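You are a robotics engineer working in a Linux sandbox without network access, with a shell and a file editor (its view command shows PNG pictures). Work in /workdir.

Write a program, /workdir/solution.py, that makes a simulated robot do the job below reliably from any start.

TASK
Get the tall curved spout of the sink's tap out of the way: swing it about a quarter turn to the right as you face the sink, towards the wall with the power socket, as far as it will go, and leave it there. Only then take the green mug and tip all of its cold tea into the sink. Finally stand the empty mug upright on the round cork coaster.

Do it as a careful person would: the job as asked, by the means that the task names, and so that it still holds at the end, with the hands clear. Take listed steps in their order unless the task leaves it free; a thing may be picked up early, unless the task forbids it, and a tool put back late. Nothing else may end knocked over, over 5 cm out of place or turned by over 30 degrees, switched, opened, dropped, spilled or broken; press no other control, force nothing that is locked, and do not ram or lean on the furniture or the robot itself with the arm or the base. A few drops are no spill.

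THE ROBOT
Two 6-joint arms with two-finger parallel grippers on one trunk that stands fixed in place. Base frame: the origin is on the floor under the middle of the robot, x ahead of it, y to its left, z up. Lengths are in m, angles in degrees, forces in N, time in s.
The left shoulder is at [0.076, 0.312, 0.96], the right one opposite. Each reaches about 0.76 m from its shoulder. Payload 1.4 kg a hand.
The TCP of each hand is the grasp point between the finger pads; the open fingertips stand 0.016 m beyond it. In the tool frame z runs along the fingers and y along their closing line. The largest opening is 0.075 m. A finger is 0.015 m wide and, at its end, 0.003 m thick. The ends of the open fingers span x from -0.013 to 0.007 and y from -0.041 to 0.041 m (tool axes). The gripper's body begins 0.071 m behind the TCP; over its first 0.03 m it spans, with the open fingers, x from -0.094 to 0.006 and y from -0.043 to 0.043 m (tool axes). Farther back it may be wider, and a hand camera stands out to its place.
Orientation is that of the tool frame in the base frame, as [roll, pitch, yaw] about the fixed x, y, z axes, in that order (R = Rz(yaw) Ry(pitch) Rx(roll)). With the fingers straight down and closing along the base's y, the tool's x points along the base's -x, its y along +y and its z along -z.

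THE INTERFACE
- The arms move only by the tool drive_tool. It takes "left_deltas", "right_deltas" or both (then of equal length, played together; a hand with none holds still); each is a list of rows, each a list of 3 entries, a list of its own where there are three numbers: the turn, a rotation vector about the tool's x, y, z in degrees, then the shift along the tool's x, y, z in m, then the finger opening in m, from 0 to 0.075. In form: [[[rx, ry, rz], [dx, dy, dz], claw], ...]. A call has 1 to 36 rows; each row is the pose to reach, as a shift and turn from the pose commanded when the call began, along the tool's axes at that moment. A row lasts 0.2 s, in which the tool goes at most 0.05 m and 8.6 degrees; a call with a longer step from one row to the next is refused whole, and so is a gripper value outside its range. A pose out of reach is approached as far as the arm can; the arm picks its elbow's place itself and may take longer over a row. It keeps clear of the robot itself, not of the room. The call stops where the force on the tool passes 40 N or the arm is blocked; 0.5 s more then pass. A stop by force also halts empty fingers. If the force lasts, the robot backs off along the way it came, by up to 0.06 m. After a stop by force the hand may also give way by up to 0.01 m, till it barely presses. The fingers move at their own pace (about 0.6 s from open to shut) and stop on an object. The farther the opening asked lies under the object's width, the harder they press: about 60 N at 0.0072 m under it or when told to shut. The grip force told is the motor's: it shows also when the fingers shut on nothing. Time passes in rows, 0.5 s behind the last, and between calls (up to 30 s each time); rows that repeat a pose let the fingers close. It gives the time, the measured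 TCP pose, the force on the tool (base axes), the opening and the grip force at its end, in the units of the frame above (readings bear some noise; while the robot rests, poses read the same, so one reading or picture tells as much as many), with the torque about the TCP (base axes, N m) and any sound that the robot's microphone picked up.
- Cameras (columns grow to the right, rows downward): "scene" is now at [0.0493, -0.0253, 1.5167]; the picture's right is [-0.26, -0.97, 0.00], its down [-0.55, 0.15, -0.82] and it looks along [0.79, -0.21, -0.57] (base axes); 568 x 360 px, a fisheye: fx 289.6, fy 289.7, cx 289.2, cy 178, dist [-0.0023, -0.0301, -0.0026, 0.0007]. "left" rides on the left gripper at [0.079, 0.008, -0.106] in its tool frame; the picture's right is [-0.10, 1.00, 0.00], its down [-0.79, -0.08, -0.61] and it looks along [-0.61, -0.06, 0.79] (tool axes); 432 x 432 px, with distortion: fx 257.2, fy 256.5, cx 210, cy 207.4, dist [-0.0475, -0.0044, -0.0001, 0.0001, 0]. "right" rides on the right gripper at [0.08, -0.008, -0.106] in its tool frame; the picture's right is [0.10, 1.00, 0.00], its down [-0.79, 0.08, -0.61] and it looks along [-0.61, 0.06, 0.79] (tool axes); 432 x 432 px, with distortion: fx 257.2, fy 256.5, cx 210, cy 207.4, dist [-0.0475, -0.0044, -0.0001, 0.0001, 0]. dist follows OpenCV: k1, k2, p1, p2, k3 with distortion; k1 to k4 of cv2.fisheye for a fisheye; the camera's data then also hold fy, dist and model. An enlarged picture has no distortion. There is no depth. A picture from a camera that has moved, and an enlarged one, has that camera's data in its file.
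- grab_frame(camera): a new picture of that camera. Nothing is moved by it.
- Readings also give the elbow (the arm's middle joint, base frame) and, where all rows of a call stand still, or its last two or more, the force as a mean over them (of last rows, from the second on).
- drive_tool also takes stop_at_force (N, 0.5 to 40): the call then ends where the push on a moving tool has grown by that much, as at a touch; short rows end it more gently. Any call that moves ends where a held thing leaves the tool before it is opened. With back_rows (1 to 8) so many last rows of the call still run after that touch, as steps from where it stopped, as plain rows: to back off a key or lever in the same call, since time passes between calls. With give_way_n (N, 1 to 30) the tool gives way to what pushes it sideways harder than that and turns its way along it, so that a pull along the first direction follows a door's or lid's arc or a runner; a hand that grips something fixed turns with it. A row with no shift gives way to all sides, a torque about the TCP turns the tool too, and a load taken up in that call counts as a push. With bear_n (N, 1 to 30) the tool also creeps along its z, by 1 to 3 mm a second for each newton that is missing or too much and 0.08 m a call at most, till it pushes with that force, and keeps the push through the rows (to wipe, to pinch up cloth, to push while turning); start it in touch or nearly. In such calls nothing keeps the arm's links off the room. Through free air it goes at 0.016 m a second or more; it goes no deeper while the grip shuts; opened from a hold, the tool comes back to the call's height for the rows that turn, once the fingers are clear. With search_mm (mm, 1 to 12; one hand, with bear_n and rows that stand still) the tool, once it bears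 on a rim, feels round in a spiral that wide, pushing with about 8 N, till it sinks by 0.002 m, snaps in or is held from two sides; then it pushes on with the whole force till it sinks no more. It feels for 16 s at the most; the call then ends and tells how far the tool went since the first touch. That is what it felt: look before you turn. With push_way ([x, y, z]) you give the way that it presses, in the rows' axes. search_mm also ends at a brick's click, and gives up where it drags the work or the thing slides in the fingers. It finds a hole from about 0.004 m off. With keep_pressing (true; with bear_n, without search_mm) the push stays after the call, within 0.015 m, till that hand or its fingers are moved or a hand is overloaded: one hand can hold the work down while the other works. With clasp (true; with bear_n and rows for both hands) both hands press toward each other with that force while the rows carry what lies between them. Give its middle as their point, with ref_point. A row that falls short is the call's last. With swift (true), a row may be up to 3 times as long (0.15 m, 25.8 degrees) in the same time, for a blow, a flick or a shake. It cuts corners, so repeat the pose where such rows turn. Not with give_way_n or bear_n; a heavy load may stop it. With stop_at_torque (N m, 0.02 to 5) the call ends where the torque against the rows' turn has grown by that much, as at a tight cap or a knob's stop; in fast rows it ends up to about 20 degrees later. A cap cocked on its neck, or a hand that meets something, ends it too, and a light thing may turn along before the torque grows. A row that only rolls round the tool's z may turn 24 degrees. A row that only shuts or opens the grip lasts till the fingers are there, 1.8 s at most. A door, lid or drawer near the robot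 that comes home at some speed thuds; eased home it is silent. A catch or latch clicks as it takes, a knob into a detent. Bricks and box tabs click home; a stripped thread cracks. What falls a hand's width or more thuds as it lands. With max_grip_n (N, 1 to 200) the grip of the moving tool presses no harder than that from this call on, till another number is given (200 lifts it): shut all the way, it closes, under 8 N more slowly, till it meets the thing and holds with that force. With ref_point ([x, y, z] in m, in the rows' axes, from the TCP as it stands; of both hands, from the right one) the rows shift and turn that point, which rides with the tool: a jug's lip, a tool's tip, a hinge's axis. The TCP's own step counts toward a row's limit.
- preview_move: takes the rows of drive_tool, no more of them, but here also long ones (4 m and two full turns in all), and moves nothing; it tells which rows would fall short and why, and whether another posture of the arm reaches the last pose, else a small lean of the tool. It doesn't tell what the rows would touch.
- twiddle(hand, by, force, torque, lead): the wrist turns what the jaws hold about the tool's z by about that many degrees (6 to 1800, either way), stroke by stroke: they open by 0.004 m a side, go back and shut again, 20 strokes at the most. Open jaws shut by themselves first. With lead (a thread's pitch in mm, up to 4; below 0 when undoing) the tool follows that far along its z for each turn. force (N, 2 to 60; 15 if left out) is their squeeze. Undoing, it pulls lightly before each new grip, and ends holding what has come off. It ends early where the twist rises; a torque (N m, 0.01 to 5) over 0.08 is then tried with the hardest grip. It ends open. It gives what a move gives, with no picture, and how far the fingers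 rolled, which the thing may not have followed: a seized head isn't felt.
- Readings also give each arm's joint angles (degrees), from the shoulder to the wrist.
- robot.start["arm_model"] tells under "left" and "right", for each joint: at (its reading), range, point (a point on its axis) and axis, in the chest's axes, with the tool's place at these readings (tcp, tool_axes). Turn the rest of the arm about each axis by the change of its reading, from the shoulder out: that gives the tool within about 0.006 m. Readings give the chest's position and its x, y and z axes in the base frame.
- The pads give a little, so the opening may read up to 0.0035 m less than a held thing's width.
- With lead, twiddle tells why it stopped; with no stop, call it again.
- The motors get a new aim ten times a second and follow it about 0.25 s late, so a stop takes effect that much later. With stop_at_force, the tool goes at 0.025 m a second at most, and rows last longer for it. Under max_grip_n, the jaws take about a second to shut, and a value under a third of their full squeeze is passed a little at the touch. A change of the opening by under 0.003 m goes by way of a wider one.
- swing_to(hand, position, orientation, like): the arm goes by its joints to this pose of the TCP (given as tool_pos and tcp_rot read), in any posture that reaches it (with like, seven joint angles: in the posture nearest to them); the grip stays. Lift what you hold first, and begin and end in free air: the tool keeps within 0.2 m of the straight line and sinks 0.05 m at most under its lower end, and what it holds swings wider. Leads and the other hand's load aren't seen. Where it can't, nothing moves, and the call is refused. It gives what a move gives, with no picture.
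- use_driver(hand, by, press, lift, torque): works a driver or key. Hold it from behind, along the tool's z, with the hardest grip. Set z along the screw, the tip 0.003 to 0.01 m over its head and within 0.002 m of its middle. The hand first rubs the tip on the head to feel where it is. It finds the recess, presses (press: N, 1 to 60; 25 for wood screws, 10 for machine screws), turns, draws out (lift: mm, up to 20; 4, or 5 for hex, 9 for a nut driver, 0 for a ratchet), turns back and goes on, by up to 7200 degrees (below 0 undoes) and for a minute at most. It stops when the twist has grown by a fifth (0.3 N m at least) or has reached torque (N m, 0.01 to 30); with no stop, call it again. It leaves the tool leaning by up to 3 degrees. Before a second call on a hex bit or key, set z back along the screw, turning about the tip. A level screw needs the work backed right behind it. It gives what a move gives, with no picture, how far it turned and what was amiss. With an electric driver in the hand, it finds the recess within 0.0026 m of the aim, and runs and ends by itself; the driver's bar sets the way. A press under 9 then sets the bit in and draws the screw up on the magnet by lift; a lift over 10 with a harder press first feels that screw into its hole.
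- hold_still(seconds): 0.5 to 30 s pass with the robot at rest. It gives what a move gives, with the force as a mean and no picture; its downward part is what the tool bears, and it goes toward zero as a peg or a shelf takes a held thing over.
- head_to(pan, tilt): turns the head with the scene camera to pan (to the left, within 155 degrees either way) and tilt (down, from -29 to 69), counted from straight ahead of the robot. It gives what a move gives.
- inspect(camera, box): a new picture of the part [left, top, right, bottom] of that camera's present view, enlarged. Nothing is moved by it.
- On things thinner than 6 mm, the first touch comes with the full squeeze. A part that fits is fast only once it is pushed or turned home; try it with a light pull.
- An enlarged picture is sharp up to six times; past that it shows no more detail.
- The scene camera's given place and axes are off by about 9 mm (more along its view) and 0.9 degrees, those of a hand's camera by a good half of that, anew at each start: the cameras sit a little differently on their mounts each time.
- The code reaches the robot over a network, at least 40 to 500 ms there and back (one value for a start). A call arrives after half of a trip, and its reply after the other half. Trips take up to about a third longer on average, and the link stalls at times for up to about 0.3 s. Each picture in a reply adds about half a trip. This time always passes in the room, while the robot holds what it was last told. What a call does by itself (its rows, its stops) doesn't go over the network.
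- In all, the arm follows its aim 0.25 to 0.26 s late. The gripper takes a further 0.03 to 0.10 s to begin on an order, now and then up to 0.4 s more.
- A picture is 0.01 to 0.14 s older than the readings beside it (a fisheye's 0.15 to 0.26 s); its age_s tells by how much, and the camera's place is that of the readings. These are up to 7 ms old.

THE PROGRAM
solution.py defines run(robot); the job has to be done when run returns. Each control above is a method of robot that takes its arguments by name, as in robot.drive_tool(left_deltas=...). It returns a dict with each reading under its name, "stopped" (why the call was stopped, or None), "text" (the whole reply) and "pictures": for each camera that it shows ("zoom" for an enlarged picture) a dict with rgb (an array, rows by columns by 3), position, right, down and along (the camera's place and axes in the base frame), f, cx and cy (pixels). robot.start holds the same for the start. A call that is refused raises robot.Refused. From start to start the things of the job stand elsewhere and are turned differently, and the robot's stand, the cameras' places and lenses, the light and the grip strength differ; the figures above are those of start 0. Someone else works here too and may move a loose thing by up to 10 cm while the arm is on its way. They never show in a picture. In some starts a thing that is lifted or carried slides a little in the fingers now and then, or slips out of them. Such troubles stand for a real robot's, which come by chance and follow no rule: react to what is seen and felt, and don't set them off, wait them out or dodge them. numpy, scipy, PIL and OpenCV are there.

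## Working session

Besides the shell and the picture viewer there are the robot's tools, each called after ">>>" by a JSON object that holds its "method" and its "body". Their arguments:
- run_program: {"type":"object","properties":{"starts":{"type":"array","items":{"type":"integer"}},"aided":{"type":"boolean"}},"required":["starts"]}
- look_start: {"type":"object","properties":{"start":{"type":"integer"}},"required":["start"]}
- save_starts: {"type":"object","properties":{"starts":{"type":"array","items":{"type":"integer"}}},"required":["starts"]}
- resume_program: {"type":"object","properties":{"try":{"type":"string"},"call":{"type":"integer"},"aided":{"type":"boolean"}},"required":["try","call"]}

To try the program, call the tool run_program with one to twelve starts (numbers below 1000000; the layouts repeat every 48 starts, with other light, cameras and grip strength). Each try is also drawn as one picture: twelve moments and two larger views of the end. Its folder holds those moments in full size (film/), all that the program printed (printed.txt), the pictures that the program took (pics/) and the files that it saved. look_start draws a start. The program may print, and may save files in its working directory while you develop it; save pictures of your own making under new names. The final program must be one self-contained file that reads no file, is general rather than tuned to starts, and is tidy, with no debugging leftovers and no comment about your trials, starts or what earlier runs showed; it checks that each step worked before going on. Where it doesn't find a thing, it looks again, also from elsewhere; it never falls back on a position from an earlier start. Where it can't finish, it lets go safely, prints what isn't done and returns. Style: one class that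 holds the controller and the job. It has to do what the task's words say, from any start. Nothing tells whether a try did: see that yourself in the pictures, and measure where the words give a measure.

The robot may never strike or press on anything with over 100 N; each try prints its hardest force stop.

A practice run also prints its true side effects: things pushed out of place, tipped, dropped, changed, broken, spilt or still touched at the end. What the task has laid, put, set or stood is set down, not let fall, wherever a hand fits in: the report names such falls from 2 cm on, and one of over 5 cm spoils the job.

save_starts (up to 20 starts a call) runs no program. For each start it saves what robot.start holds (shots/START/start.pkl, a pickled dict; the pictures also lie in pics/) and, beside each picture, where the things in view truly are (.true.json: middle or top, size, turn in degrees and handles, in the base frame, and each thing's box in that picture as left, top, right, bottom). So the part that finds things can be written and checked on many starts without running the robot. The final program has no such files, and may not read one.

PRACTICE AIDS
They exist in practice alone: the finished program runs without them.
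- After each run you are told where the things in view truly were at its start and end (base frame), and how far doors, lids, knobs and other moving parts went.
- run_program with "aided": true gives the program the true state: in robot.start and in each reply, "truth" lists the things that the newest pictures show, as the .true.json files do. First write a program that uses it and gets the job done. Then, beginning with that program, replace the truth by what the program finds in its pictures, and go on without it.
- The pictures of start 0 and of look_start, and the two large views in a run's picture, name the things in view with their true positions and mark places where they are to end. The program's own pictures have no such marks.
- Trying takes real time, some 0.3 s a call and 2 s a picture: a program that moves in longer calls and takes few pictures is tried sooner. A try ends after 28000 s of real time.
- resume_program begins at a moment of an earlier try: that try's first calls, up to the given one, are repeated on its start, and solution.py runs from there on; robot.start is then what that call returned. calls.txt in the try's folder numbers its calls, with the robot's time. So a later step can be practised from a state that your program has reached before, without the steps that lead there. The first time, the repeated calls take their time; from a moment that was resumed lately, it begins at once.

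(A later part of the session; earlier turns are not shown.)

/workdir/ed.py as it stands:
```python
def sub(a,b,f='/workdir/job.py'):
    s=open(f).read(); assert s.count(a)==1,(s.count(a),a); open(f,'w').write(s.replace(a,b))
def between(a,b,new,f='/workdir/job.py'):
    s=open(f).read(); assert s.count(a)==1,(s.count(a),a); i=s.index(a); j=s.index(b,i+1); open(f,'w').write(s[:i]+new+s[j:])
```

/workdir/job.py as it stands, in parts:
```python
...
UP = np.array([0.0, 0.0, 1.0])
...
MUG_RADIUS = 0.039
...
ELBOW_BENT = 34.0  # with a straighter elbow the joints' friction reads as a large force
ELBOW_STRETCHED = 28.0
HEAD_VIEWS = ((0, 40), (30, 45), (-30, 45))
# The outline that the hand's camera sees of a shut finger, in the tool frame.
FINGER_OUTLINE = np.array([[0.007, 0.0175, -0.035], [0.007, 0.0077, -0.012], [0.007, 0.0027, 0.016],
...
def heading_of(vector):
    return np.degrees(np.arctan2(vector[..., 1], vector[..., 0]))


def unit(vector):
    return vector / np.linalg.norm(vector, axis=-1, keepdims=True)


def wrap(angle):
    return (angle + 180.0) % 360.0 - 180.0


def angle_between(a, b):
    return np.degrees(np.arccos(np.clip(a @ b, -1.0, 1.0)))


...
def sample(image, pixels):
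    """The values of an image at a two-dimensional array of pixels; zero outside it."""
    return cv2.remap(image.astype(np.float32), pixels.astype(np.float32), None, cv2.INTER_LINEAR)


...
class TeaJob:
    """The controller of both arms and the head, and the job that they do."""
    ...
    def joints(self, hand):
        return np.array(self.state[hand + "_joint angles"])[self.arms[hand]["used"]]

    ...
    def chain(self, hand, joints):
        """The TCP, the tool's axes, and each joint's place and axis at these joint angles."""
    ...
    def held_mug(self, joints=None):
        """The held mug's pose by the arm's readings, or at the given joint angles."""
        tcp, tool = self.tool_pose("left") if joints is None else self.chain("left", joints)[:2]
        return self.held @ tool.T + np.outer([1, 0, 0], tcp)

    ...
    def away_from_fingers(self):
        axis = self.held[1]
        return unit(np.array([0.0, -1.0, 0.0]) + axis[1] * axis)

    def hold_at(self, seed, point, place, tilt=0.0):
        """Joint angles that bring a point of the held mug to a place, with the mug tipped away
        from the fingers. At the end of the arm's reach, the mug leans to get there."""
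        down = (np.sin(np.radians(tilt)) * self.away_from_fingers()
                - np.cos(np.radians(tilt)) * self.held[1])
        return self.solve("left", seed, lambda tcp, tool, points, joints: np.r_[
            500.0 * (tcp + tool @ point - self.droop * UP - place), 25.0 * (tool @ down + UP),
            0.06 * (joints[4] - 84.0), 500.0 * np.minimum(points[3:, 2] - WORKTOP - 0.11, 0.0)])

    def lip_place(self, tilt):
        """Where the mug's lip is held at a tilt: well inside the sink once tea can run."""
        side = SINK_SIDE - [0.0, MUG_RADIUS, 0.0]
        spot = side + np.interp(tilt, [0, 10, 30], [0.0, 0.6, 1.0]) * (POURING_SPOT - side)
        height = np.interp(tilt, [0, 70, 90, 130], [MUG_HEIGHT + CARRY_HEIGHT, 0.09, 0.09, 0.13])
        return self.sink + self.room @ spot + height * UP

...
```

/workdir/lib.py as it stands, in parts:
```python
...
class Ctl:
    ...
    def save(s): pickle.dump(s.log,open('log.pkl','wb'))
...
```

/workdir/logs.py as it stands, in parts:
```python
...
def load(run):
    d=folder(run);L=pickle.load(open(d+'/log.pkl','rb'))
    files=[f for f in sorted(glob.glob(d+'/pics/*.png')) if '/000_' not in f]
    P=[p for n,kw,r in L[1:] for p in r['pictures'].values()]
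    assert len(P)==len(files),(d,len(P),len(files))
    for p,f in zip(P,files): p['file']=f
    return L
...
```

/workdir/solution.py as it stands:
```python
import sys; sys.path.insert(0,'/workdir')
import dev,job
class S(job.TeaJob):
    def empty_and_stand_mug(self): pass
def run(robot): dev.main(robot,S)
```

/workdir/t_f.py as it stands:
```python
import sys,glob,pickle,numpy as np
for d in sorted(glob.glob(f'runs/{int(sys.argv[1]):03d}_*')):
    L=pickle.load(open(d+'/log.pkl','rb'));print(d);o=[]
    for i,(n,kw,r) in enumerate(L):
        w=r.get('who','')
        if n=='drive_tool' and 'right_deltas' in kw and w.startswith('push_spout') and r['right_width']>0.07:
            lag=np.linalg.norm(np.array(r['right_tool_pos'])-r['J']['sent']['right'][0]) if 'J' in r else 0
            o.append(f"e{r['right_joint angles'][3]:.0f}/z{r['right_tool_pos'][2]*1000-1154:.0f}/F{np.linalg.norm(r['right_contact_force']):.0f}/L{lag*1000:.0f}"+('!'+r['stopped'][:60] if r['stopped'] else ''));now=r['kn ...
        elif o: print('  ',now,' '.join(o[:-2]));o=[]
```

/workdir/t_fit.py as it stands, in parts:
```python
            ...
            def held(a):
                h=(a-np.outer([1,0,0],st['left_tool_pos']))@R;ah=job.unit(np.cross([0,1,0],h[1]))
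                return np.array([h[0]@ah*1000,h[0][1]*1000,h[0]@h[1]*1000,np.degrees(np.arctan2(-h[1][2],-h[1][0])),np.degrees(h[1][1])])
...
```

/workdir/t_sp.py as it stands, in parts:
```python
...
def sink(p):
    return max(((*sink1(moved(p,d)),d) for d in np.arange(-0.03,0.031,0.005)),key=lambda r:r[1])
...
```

>>> {"method": "run_program", "body": {"starts": [47,95,143,57,153], "aided": true}}

```text
start 47: the program ran to its end; ended at 202 s after 88 calls; force stops 0; side effects: none; picture: runs/038_start47/film.png
truly, at the start (base frame, m): tap spout middle [0.861, 0.013, 1.182], turned to -30.0 degrees (shut 0.0, open 60.0); mug middle [0.5, 0.323, 0.957], turned 104.0 degrees; sink bowl middle [0.695, -0.026, 0.752], turned -90.0 degrees; coaster top [0.652, 0.296, 0.916], turned -12.0 degrees; sponge middle [0.498, 0.53, 0.926]; coaster middle [0.652, 0.296, 0.913], turned -12.0 degrees; mug middle [0.538, -0.59, 0.957], turned -120.0 degrees
truly, at the end (base frame, m): tap spout middle [0.888, -0.093, 1.182], turned to 59.5 degrees (shut 0.0, open 60.0); mug middle [0.5, 0.323, 0.957], turned 104.0 degrees; sink bowl middle [0.695, -0.026, 0.752], turned -90.0 degrees; coaster top [0.652, 0.296, 0.916], turned -12.0 degrees; sponge middle [0.498, 0.53, 0.926]; mug middle [0.538, -0.59, 0.957], turned -120.0 degrees; teapot lid middle [0.557, -0.794, 1.039], turned -100.0 degrees; kitchen scale middle [0.578, 0.73, 0.919], turned -90.0 degrees; teapot middle [0.558, -0.79, 0.969], turned -100.0 degrees
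truly, parts that move: tap spout turns from 0 (shut) to 60 (open) degrees: -30 at the start, -30 to 59.5 on the way, 59.5 at the end; kitchen scale tare button slides from 0 (shut) to 2 (open) mm: -0 at the start, -0 to -0 on the way, -0 at the end; tap lever turns from 0 (shut) to 40 (open) degrees: -0 at the start, -0 to -0 on the way, -0 at the end
The spout is swung aside as far as the arm reaches, but its stop was not felt.

start 95: the program ran to its end; ended at 212 s after 88 calls; force stops 0; side effects: none; picture: runs/038_start95/film.png
truly, at the start (base frame, m): tap spout middle [0.861, 0.013, 1.182], turned to -30.0 degrees (shut 0.0, open 60.0); mug middle [0.5, 0.323, 0.957], turned 104.0 degrees; sink bowl middle [0.695, -0.026, 0.752], turned -90.0 degrees; coaster top [0.652, 0.296, 0.916], turned -12.0 degrees; sponge middle [0.498, 0.53, 0.926]; coaster middle [0.652, 0.296, 0.913], turned -12.0 degrees; mug middle [0.538, -0.59, 0.957], turned -120.0 degrees
truly, at the end (base frame, m): tap spout middle [0.888, -0.092, 1.182], turned to 58.9 degrees (shut 0.0, open 60.0); mug middle [0.5, 0.323, 0.957], turned 104.0 degrees; sink bowl middle [0.695, -0.026, 0.752], turned -90.0 degrees; coaster top [0.652, 0.296, 0.916], turned -12.0 degrees; sponge middle [0.498, 0.53, 0.926]; mug middle [0.538, -0.59, 0.957], turned -120.0 degrees; teapot lid middle [0.557, -0.794, 1.039], turned -100.0 degrees; kitchen scale middle [0.578, 0.73, 0.919], turned -90.0 degrees; teapot middle [0.558, -0.79, 0.969], turned -100.0 degrees
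truly, parts that move: tap spout turns from 0 (shut) to 60 (open) degrees: -30 at the start, -30 to 58.9 on the way, 58.9 at the end; kitchen scale tare button slides from 0 (shut) to 2 (open) mm: -0 at the start, -0 to -0 on the way, -0 at the end; tap lever turns from 0 (shut) to 40 (open) degrees: -0 at the start, -0 to -0 on the way, -0 at the end
The spout is swung aside as far as the arm reaches, but its stop was not felt.

start 143: the program ran to its end; ended at 216 s after 88 calls; force stops 0; side effects: none; picture: runs/038_start143/film.png
truly, at the start (base frame, m): tap spout middle [0.861, 0.013, 1.182], turned to -30.0 degrees (shut 0.0, open 60.0); mug middle [0.5, 0.323, 0.957], turned 104.0 degrees; sink bowl middle [0.695, -0.026, 0.752], turned -90.0 degrees; coaster top [0.652, 0.296, 0.916], turned -12.0 degrees; sponge middle [0.498, 0.53, 0.926]; coaster middle [0.652, 0.296, 0.913], turned -12.0 degrees; mug middle [0.538, -0.59, 0.957], turned -120.0 degrees
truly, at the end (base frame, m): tap spout middle [0.888, -0.092, 1.182], turned to 59.0 degrees (shut 0.0, open 60.0); mug middle [0.5, 0.323, 0.957], turned 104.0 degrees; sink bowl middle [0.695, -0.026, 0.752], turned -90.0 degrees; coaster top [0.652, 0.296, 0.916], turned -12.0 degrees; sponge middle [0.498, 0.53, 0.926]; mug middle [0.538, -0.59, 0.957], turned -120.0 degrees; teapot lid middle [0.557, -0.794, 1.039], turned -100.0 degrees; kitchen scale middle [0.578, 0.73, 0.919], turned -90.0 degrees; teapot middle [0.558, -0.79, 0.969], turned -100.0 degrees
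truly, parts that move: tap spout turns from 0 (shut) to 60 (open) degrees: -30 at the start, -30 to 59 on the way, 59 at the end; kitchen scale tare button slides from 0 (shut) to 2 (open) mm: -0 at the start, -0 to -0 on the way, -0 at the end; tap lever turns from 0 (shut) to 40 (open) degrees: -0 at the start, -0 to -0 on the way, -0 at the end
The spout is swung aside as far as the arm reaches, but its stop was not felt.

start 57: the program ran to its end; ended at 90 s after 38 calls; force stops 0; side effects: none; picture: runs/038_start57/film.png
truly, at the start (base frame, m): tap spout middle [0.861, -0.187, 1.182], turned to -30.0 degrees (shut 0.0, open 60.0); mug middle [0.463, 0.185, 0.957], turned 130.0 degrees; sink bowl middle [0.695, -0.226, 0.752], turned -90.0 degrees; coaster top [0.653, 0.112, 0.916], turned 83.0 degrees; sponge middle [0.498, 0.33, 0.926]; kitchen scale tare button middle [0.492, 0.475, 0.929], slid to -0.0 (shut 0.0, open 0.002); kitchen scale middle [0.578, 0.53, 0.919], turned -90.0 degrees; top service counter drawer middle [0.625, 0.443, 0.779], slid to 0.0 (shut 0.0, open 0.475); coaster middle [0.653, 0.112, 0.913], turned 83.0 degrees; tumbler middle [0.721, 0.32, 0.956], turned -90.0 degrees; second service counter drawer middle [0.625, 0.443, 0.635], slid to 0.0 (shut 0.0, open 0.475)
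truly, at the end (base frame, m): tap spout middle [0.889, -0.293, 1.182], turned to 60.0 degrees (shut 0.0, open 60.0); mug middle [0.463, 0.185, 0.957], turned 130.0 degrees; sink bowl middle [0.695, -0.226, 0.752], turned -90.0 degrees; coaster top [0.653, 0.112, 0.916], turned 83.0 degrees; kitchen scale tare button middle [0.492, 0.475, 0.929], slid to -0.0 (shut 0.0, open 0.002); sponge middle [0.498, 0.33, 0.926]; kitchen scale middle [0.578, 0.53, 0.919], turned -90.0 degrees; mug middle [0.538, -0.79, 0.957], turned -120.0 degrees
truly, parts that move: tap spout turns from 0 (shut) to 60 (open) degrees: -30 at the start, -30 to 60 on the way, 60 at the end; kitchen scale tare button slides from 0 (shut) to 2 (open) mm: -0 at the start, -0 to -0 on the way, -0 at the end; top service counter drawer slides from 0 (shut) to 475 (open) mm: 0 at the start, 0 to 0 on the way, 0 at the end; second service counter drawer slides from 0 (shut) to 475 (open) mm: 0 at the start, 0 to 0 on the way, 0 at the end; tap lever turns from 0 (shut) to 40 (open) degrees: -0 at the start, -0 to -0 on the way, -0 at the end

start 153: the program ran to its end; ended at 189 s after 78 calls; force stops 0; side effects: none; picture: runs/038_start153/film.png
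truly, at the start (base frame, m): tap spout middle [0.861, -0.187, 1.182], turned to -30.0 degrees (shut 0.0, open 60.0); mug middle [0.463, 0.185, 0.957], turned 130.0 degrees; sink bowl middle [0.695, -0.226, 0.752], turned -90.0 degrees; coaster top [0.653, 0.112, 0.916], turned 83.0 degrees; sponge middle [0.498, 0.33, 0.926]; kitchen scale middle [0.578, 0.53, 0.919], turned -90.0 degrees; top service counter drawer middle [0.625, 0.443, 0.779], slid to 0.0 (shut 0.0, open 0.475); coaster middle [0.653, 0.112, 0.913], turned 83.0 degrees; tumbler middle [0.721, 0.32, 0.956], turned -90.0 degrees; second service counter drawer middle [0.625, 0.443, 0.635], slid to 0.0 (shut 0.0, open 0.475)
truly, at the end (base frame, m): tap spout middle [0.889, -0.293, 1.182], turned to 60.0 degrees (shut 0.0, open 60.0); mug middle [0.463, 0.185, 0.957], turned 130.0 degrees; sink bowl middle [0.695, -0.226, 0.752], turned -90.0 degrees; coaster top [0.653, 0.112, 0.916], turned 83.0 degrees; sponge middle [0.498, 0.33, 0.926]; kitchen scale middle [0.578, 0.53, 0.919], turned -90.0 degrees; mug middle [0.538, -0.79, 0.957], turned -120.0 degrees
truly, parts that move: tap spout turns from 0 (shut) to 60 (open) degrees: -30 at the start, -30 to 60 on the way, 60 at the end; top service counter drawer slides from 0 (shut) to 475 (open) mm: 0 at the start, 0 to 0 on the way, 0 at the end; second service counter drawer slides from 0 (shut) to 475 (open) mm: 0 at the start, 0 to 0 on the way, 0 at the end; kitchen scale tare button slides from 0 (shut) to 2 (open) mm: -0 at the start, -0 to -0 on the way, -0 at the end; tap lever turns from 0 (shut) to 40 (open) degrees: -0 at the start, -0 to -0 on the way, -0 at the end
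The spout is swung aside as far as the arm reaches, but its stop was not felt.
```

```bash
cd /workdir && python3 t_f.py 38
```

```text
runs/038_start143
   56.6 e28/z32/F1/L6 e28/z21/F1/L4 e28/z21/F2/L5 e28/z18/F10/L6 e28/z18/F10/L6 e27/z23/F2/L2 e27/z24/F7/L3
   57.8 e28/z11/F13/L6 e27/z8/F10/L8 e28/z6/F11/L10 e25/z12/F1/L4 e26/z10/F1/L5 e29/z4/F7/L9 e28/z8/F1/L6
   58.7 e27/z3/F10/L4 e27/z-4/F1/L11 e29/z-6/F3/L13 e27/z-2/F2/L9 e29/z-4/F3/L9 e28/z2/F9/L3 e28/z2/F2/L3
   59.0 e26/z-8/F12/L8 e27/z-6/F2/L6 e26/z-4/F4/L5 e27/z-6/F1/L6 e28/z-7/F2/L6 e28/z-8/F3/L6 e27/z-7/F2/L5
runs/038_start153
   60.0 e30/z14/F6/L10 e28/z11/F7/L12 e29/z12/F2/L10 e29/z9/F9/L12 e29/z10/F2/L10 e28/z22/F8/L5 e29/z8/F2/L9
   60.0 e29/z21/F14/L7 e29/z6/F6/L8 e29/z5/F12/L7 e28/z11/F1/L3 e29/z5/F1/L5 e28/z4/F6/L6 e28/z8/F3/L3
   60.0 e29/z3/F15/L4 e28/z-2/F3/L6 e28/z-5/F8/L8 e27/z5/F5/L5 e27/z4/F8/L4 e27/z2/F8/L4 e27/z0/F3/L3
   60.0 e31/z5/F18/L8 e26/z-12/F10/L9 e27/z-9/F11/L7 e28/z-13/F2/L9 e28/z-4/F7/L4 e28/z-16/F6/L10 e29/z-21/F9/L14
runs/038_start47
   57.4 e28/z30/F7/L8 e27/z22/F10/L1 e28/z20/F3/L4 e28/z19/F1/L3 e29/z18/F0/L4 e28/z20/F3/L2 e29/z18/F7/L3
   58.9 e26/z10/F9/L4 e27/z7/F3/L6 e28/z6/F3/L7 e29/z5/F7/L8 e29/z3/F3/L9 e28/z3/F1/L9 e26/z10/F9/L3
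   59.5 e28/z1/F9/L2 e28/z-3/F2/L6 e28/z-3/F3/L6 e28/z-3/F2/L6 e29/z-3/F5/L6 e29/z-4/F1/L6 e28/z0/F3/L2
   59.5 e28/z2/F5/L6 e29/z-5/F1/L2 e28/z-4/F0/L1 e29/z-3/F3/L3 e28/z-6/F3/L4 e29/z-8/F2/L4 e28/z-5/F1/L3
runs/038_start57
   60.0 e31/z19/F10/L5 e28/z19/F7/L4 e28/z21/F8/L16 e28/z21/F5/L37 e28/z20/F9/L59 e28/z20/F12/L80
runs/038_start95
   57.7 e29/z26/F10/L3 e27/z17/F4/L9 e28/z15/F2/L8 e29/z16/F7/L6 e29/z15/F1/L7 e29/z18/F2/L4 e27/z20/F2/L2
   57.7 e29/z24/F11/L11 e28/z17/F2/L4 e29/z14/F2/L2 e28/z14/F2/L2 e28/z16/F7/L4 e28/z15/F5/L4 e29/z13/F8/L3
   58.6 e28/z13/F11/L9 e29/z4/F3/L2 e29/z1/F1/L3 e28/z3/F1/L2 e30/z1/F1/L3 e28/z3/F1/L2 e27/z5/F1/L4
   58.9 e28/z-2/F2/L2 e29/z-12/F7/L10 e28/z-12/F10/L9 e29/z-12/F4/L9 e29/z-14/F1/L10 e27/z-10/F2/L7 e29/z-11/F3/L7
```

```bash
cd /workdir && cp job.py solution.py && cp job.py job_v6.py && python3 -c "
import random;random.seed();s=random.sample(range(1000,100000),24);print(s[:12],s[12:],[x%48 for x in s],sep='\n')"
cat > ends.py <<'EOF'
import sys,glob,numpy as np,cv2,json
from PIL import Image
tiles=[]
for r in sys.argv[1:]:
    for d in sorted(glob.glob(f'runs/{int(r):03d}_*')):
        P=sorted(glob.glob(d+'/pics/*.png'));k=''.join(p.split('_')[-1][0] for p in P)
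        i=k.rfind('lzllz')+1;j=k.rfind('zszs') if False else None
        z=[p for p in P if p.endswith('zoom.png')]
        t=np.hstack([np.array(Image.open(p).convert('RGB').resize((200,200))) for p in (P[i],z[-1])])
        t=np.ascontiguousarray((255*(t/max(t.max(),1))**0.8).astype(np.uint8));cv2.putText(t,d.split('start')[1],(4,18),0,0.6,(255,255,0),2);tiles.append(t)
while len(tiles)%4: tiles.append(0*tiles[0])
Image.fromarray(np.vstack([np.hstack(tiles[i:i+4]) for i in range(0,len(tiles),4)])).save('v/a.png')
EOF
python3 ends.py 32 33
```

```text
[42066, 9439, 48704, 94524, 22406, 62259, 29765, 62220, 95814, 60151, 98154, 27086]
[96761, 64588, 72356, 60702, 40856, 96812, 72039, 43846, 75700, 7491, 46667, 20185]
[18, 31, 32, 12, 38, 3, 5, 12, 6, 7, 42, 14, 41, 28, 20, 30, 8, 44, 39, 22, 4, 3, 11, 25]
```

View /workdir/v/a.png

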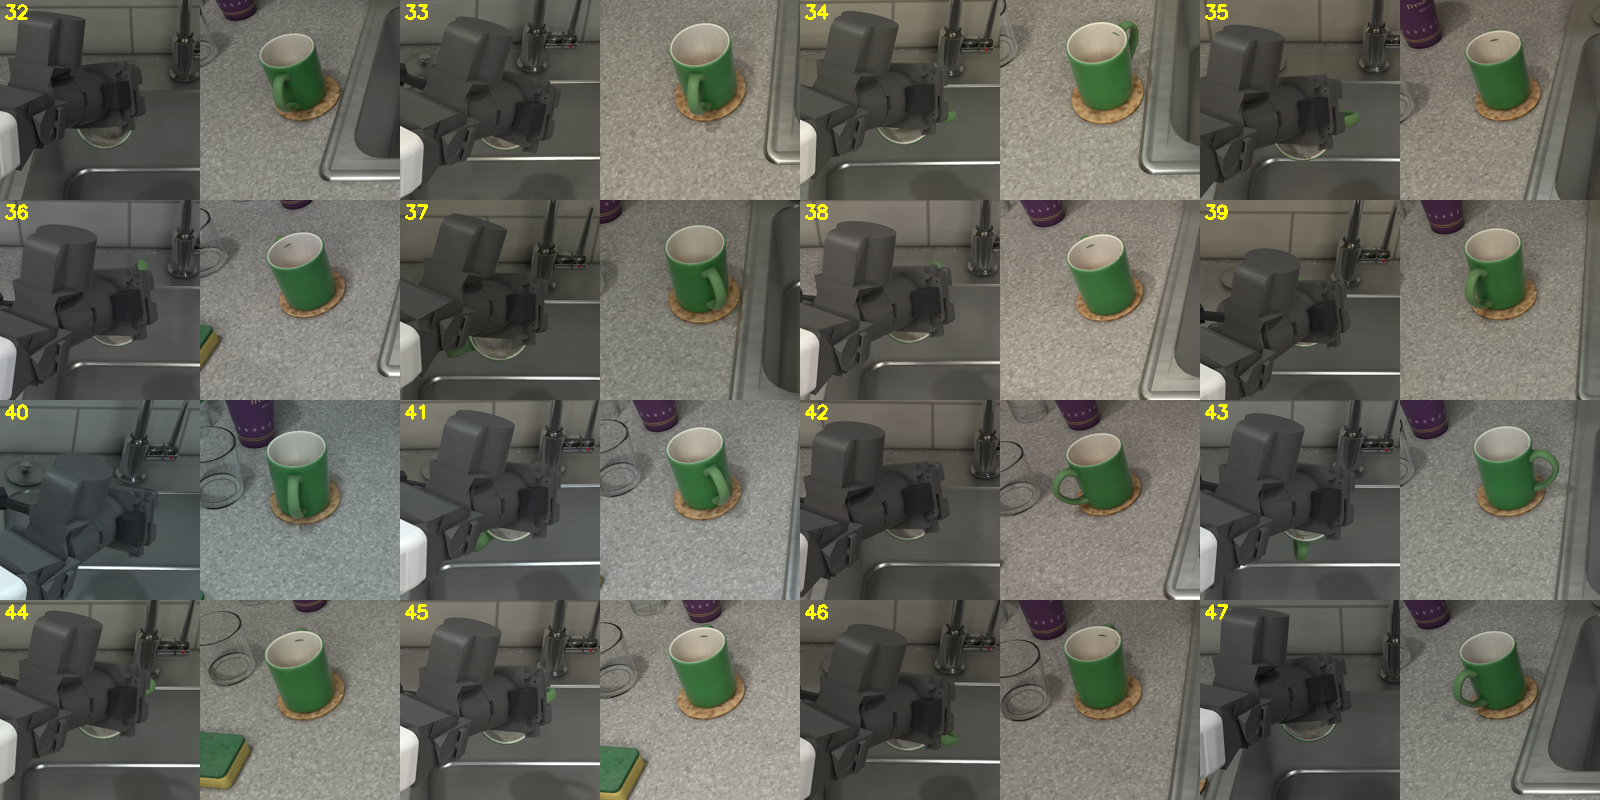

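```bash
cd /workdir && cat > e.py <<'EOF'
from ed import *
sub('def hold_at(self, seed, point, place, tilt=0.0):','def hold_at(self, seed, point, place, tilt=0.0, wrist=WRIST_STRAIGHT):')
sub('0.06 * (joints[4] - 84.0), 500.0','0.06 * (joints[4] - wrist), 500.0')
sub('''ELBOW_STRETCHED = 28.0
''','''ELBOW_STRETCHED = 28.0
WRIST_STRAIGHT = 84.0
''')
EOF
python3 e.py; cat > t_v.py <<'EOF'
import pickle,numpy as np,job,glob
from job import *
np.set_printoptions(precision=2,suppress=True,linewidth=200)
class R: pass
for d in ['031_start98','031_start64','031_start79','031_start62','021_start9','021_start54']:
    L=pickle.load(open(f'runs/{d}/log.pkl','rb'));r=R();r.start=L[0][2];J=TeaJob(r)
    i=[k for k,x in enumerate(L) if 'tea_in_sight' in x[2].get('who','')][0]
    J.__dict__.update(L[i-1][2]['J']);cam=np.array(L[i][2]['pictures']['zoom']['position'])
    lip=J.held[0]+MUG_RADIUS*J.away_from_fingers();print(d,J.sink[:2])
    for tilt in (55,):
        q=J.aim['left']
        for w in (84,60,45,30):
            q=J.hold_at(q,lip,J.lip_place(tilt),tilt,w);m=J.held_mug(q);t,T,P,_=J.chain('left',q);s=unit(cam-m[0])
            print('  ',tilt,w,q.round(),'off axis %.0f dheading %.0f del %.0f hand off %.0f'%(angle_between(m[1],s),wrap(heading_of(m[1])-heading_of(s)),angle_between(m[1],UP)-angle_between(s,UP),angle_between(-T[:,2],s)),P[3],(t+T@[0.16,0,-0.12]))
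EOF
python3 t_v.py
```

```text
031_start98 [ 0.63 -0.17]
   55 84 [ 34.  48.  48.  21.  84. -66.] off axis 13 dheading 14 del 6 hand off 31 [0.44 0.04 1.17] [0.62 0.14 1.04]
   55 60 [ 31.  55.  34.  31.  63. -78.] off axis 7 dheading -5 del 6 hand off 46 [0.47 0.06 1.18] [0.69 0.11 1.04]
   55 45 [ 30.  55.  34.  31.  60. -79.] off axis 9 dheading -8 del 6 hand off 48 [0.47 0.06 1.18] [0.7  0.1  1.04]
   55 30 [ 30.  55.  34.  31.  58. -81.] off axis 11 dheading -10 del 7 hand off 50 [0.48 0.06 1.18] [0.7  0.1  1.04]
031_start64 [ 0.7  -0.02]
   55 84 [ 19.  45.  50.  23.  84. -69.] off axis 8 dheading 10 del 2 hand off 31 [0.49 0.15 1.19] [0.64 0.29 1.05]
   55 60 [ 15.  52.  36.  34.  60. -83.] off axis 11 dheading -13 del 2 hand off 49 [0.51 0.18 1.19] [0.72 0.28 1.05]
   55 45 [ 15.  53.  34.  35.  57. -85.] off axis 14 dheading -16 del 3 hand off 52 [0.52 0.18 1.19] [0.73 0.27 1.05]
   55 30 [ 14.  53.  34.  35.  55. -86.] off axis 15 dheading -19 del 3 hand off 53 [0.52 0.18 1.19] [0.73 0.27 1.05]
031_start79 [0.65 0.04]
   55 84 [ 15.  24.  87.   2.  84. -66.] off axis 13 dheading 16 del 4 hand off 35 [0.42 0.2  1.17] [0.56 0.35 1.04]
   55 60 [ 10.  27.  81.   8.  60. -77.] off axis 5 dheading -5 del 4 hand off 51 [0.45 0.23 1.17] [0.64 0.34 1.04]
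   55 45 [  8.  33.  71.  19.  45. -87.] off axis 15 dheading -19 del 4 hand off 62 [0.47 0.24 1.18] [0.69 0.32 1.04]
   55 30 [   6.   46.   45.   47.   31. -107.] off axis 28 dheading -35 del 4 hand off 75 [0.51 0.25 1.2 ] [0.74 0.29 1.04]
031_start62 [ 0.65 -0.07]
   55 84 [ 25.  31.  81.  -1.  84. -65.] off axis 16 dheading 19 del 5 hand off 36 [0.43 0.13 1.15] [0.59 0.25 1.02]
   55 60 [ 20.  35.  73.   5.  60. -75.] off axis 5 dheading -1 del 5 hand off 51 [0.46 0.15 1.15] [0.67 0.23 1.02]
   55 45 [ 18.  41.  62.  17.  45. -85.] off axis 13 dheading -15 del 5 hand off 62 [0.49 0.16 1.16] [0.72 0.2  1.02]
   55 30 [  16.   55.   34.   43.   32. -100.] off axis 23 dheading -29 del 6 hand off 72 [0.52 0.17 1.17] [0.76 0.17 1.02]
021_start9 [ 0.7  -0.23]
   55 84 [ 36.  62.  34.   1.  89. -65.] off axis 20 dheading 15 del 15 hand off 39 [0.47 0.   1.12] [0.67 0.09 1.02]
   55 60 [ 36.  62.  34.   1.  87. -66.] off axis 19 dheading 13 del 15 hand off 40 [0.47 0.01 1.12] [0.67 0.09 1.02]
   55 45 [ 35.  62.  34.   0.  86. -66.] off axis 19 dheading 12 del 16 hand off 40 [0.47 0.01 1.12] [0.68 0.09 1.02]
   55 30 [ 35.  62.  34.   0.  84. -66.] off axis 18 dheading 11 del 16 hand off 41 [0.47 0.01 1.12] [0.68 0.08 1.02]
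021_start54 [ 0.66 -0.27]
   55 84 [ 41.  62.  34.   6.  86. -71.] off axis 18 dheading 6 del 17 hand off 38 [ 0.44 -0.03  1.12] [0.65 0.03 1.02]
   55 60 [ 41.  62.  34.   6.  84. -72.] off axis 17 dheading 4 del 17 hand off 39 [ 0.44 -0.03  1.12] [0.66 0.03 1.03]
   55 45 [ 40.  62.  34.   6.  82. -72.] off axis 17 dheading 3 del 17 hand off 40 [ 0.44 -0.03  1.12] [0.66 0.03 1.03]
   55 30 [ 40.  62.  34.   6.  80. -73.] off axis 17 dheading 2 del 17 hand off 41 [ 0.44 -0.02  1.12] [0.67 0.03 1.03]
```

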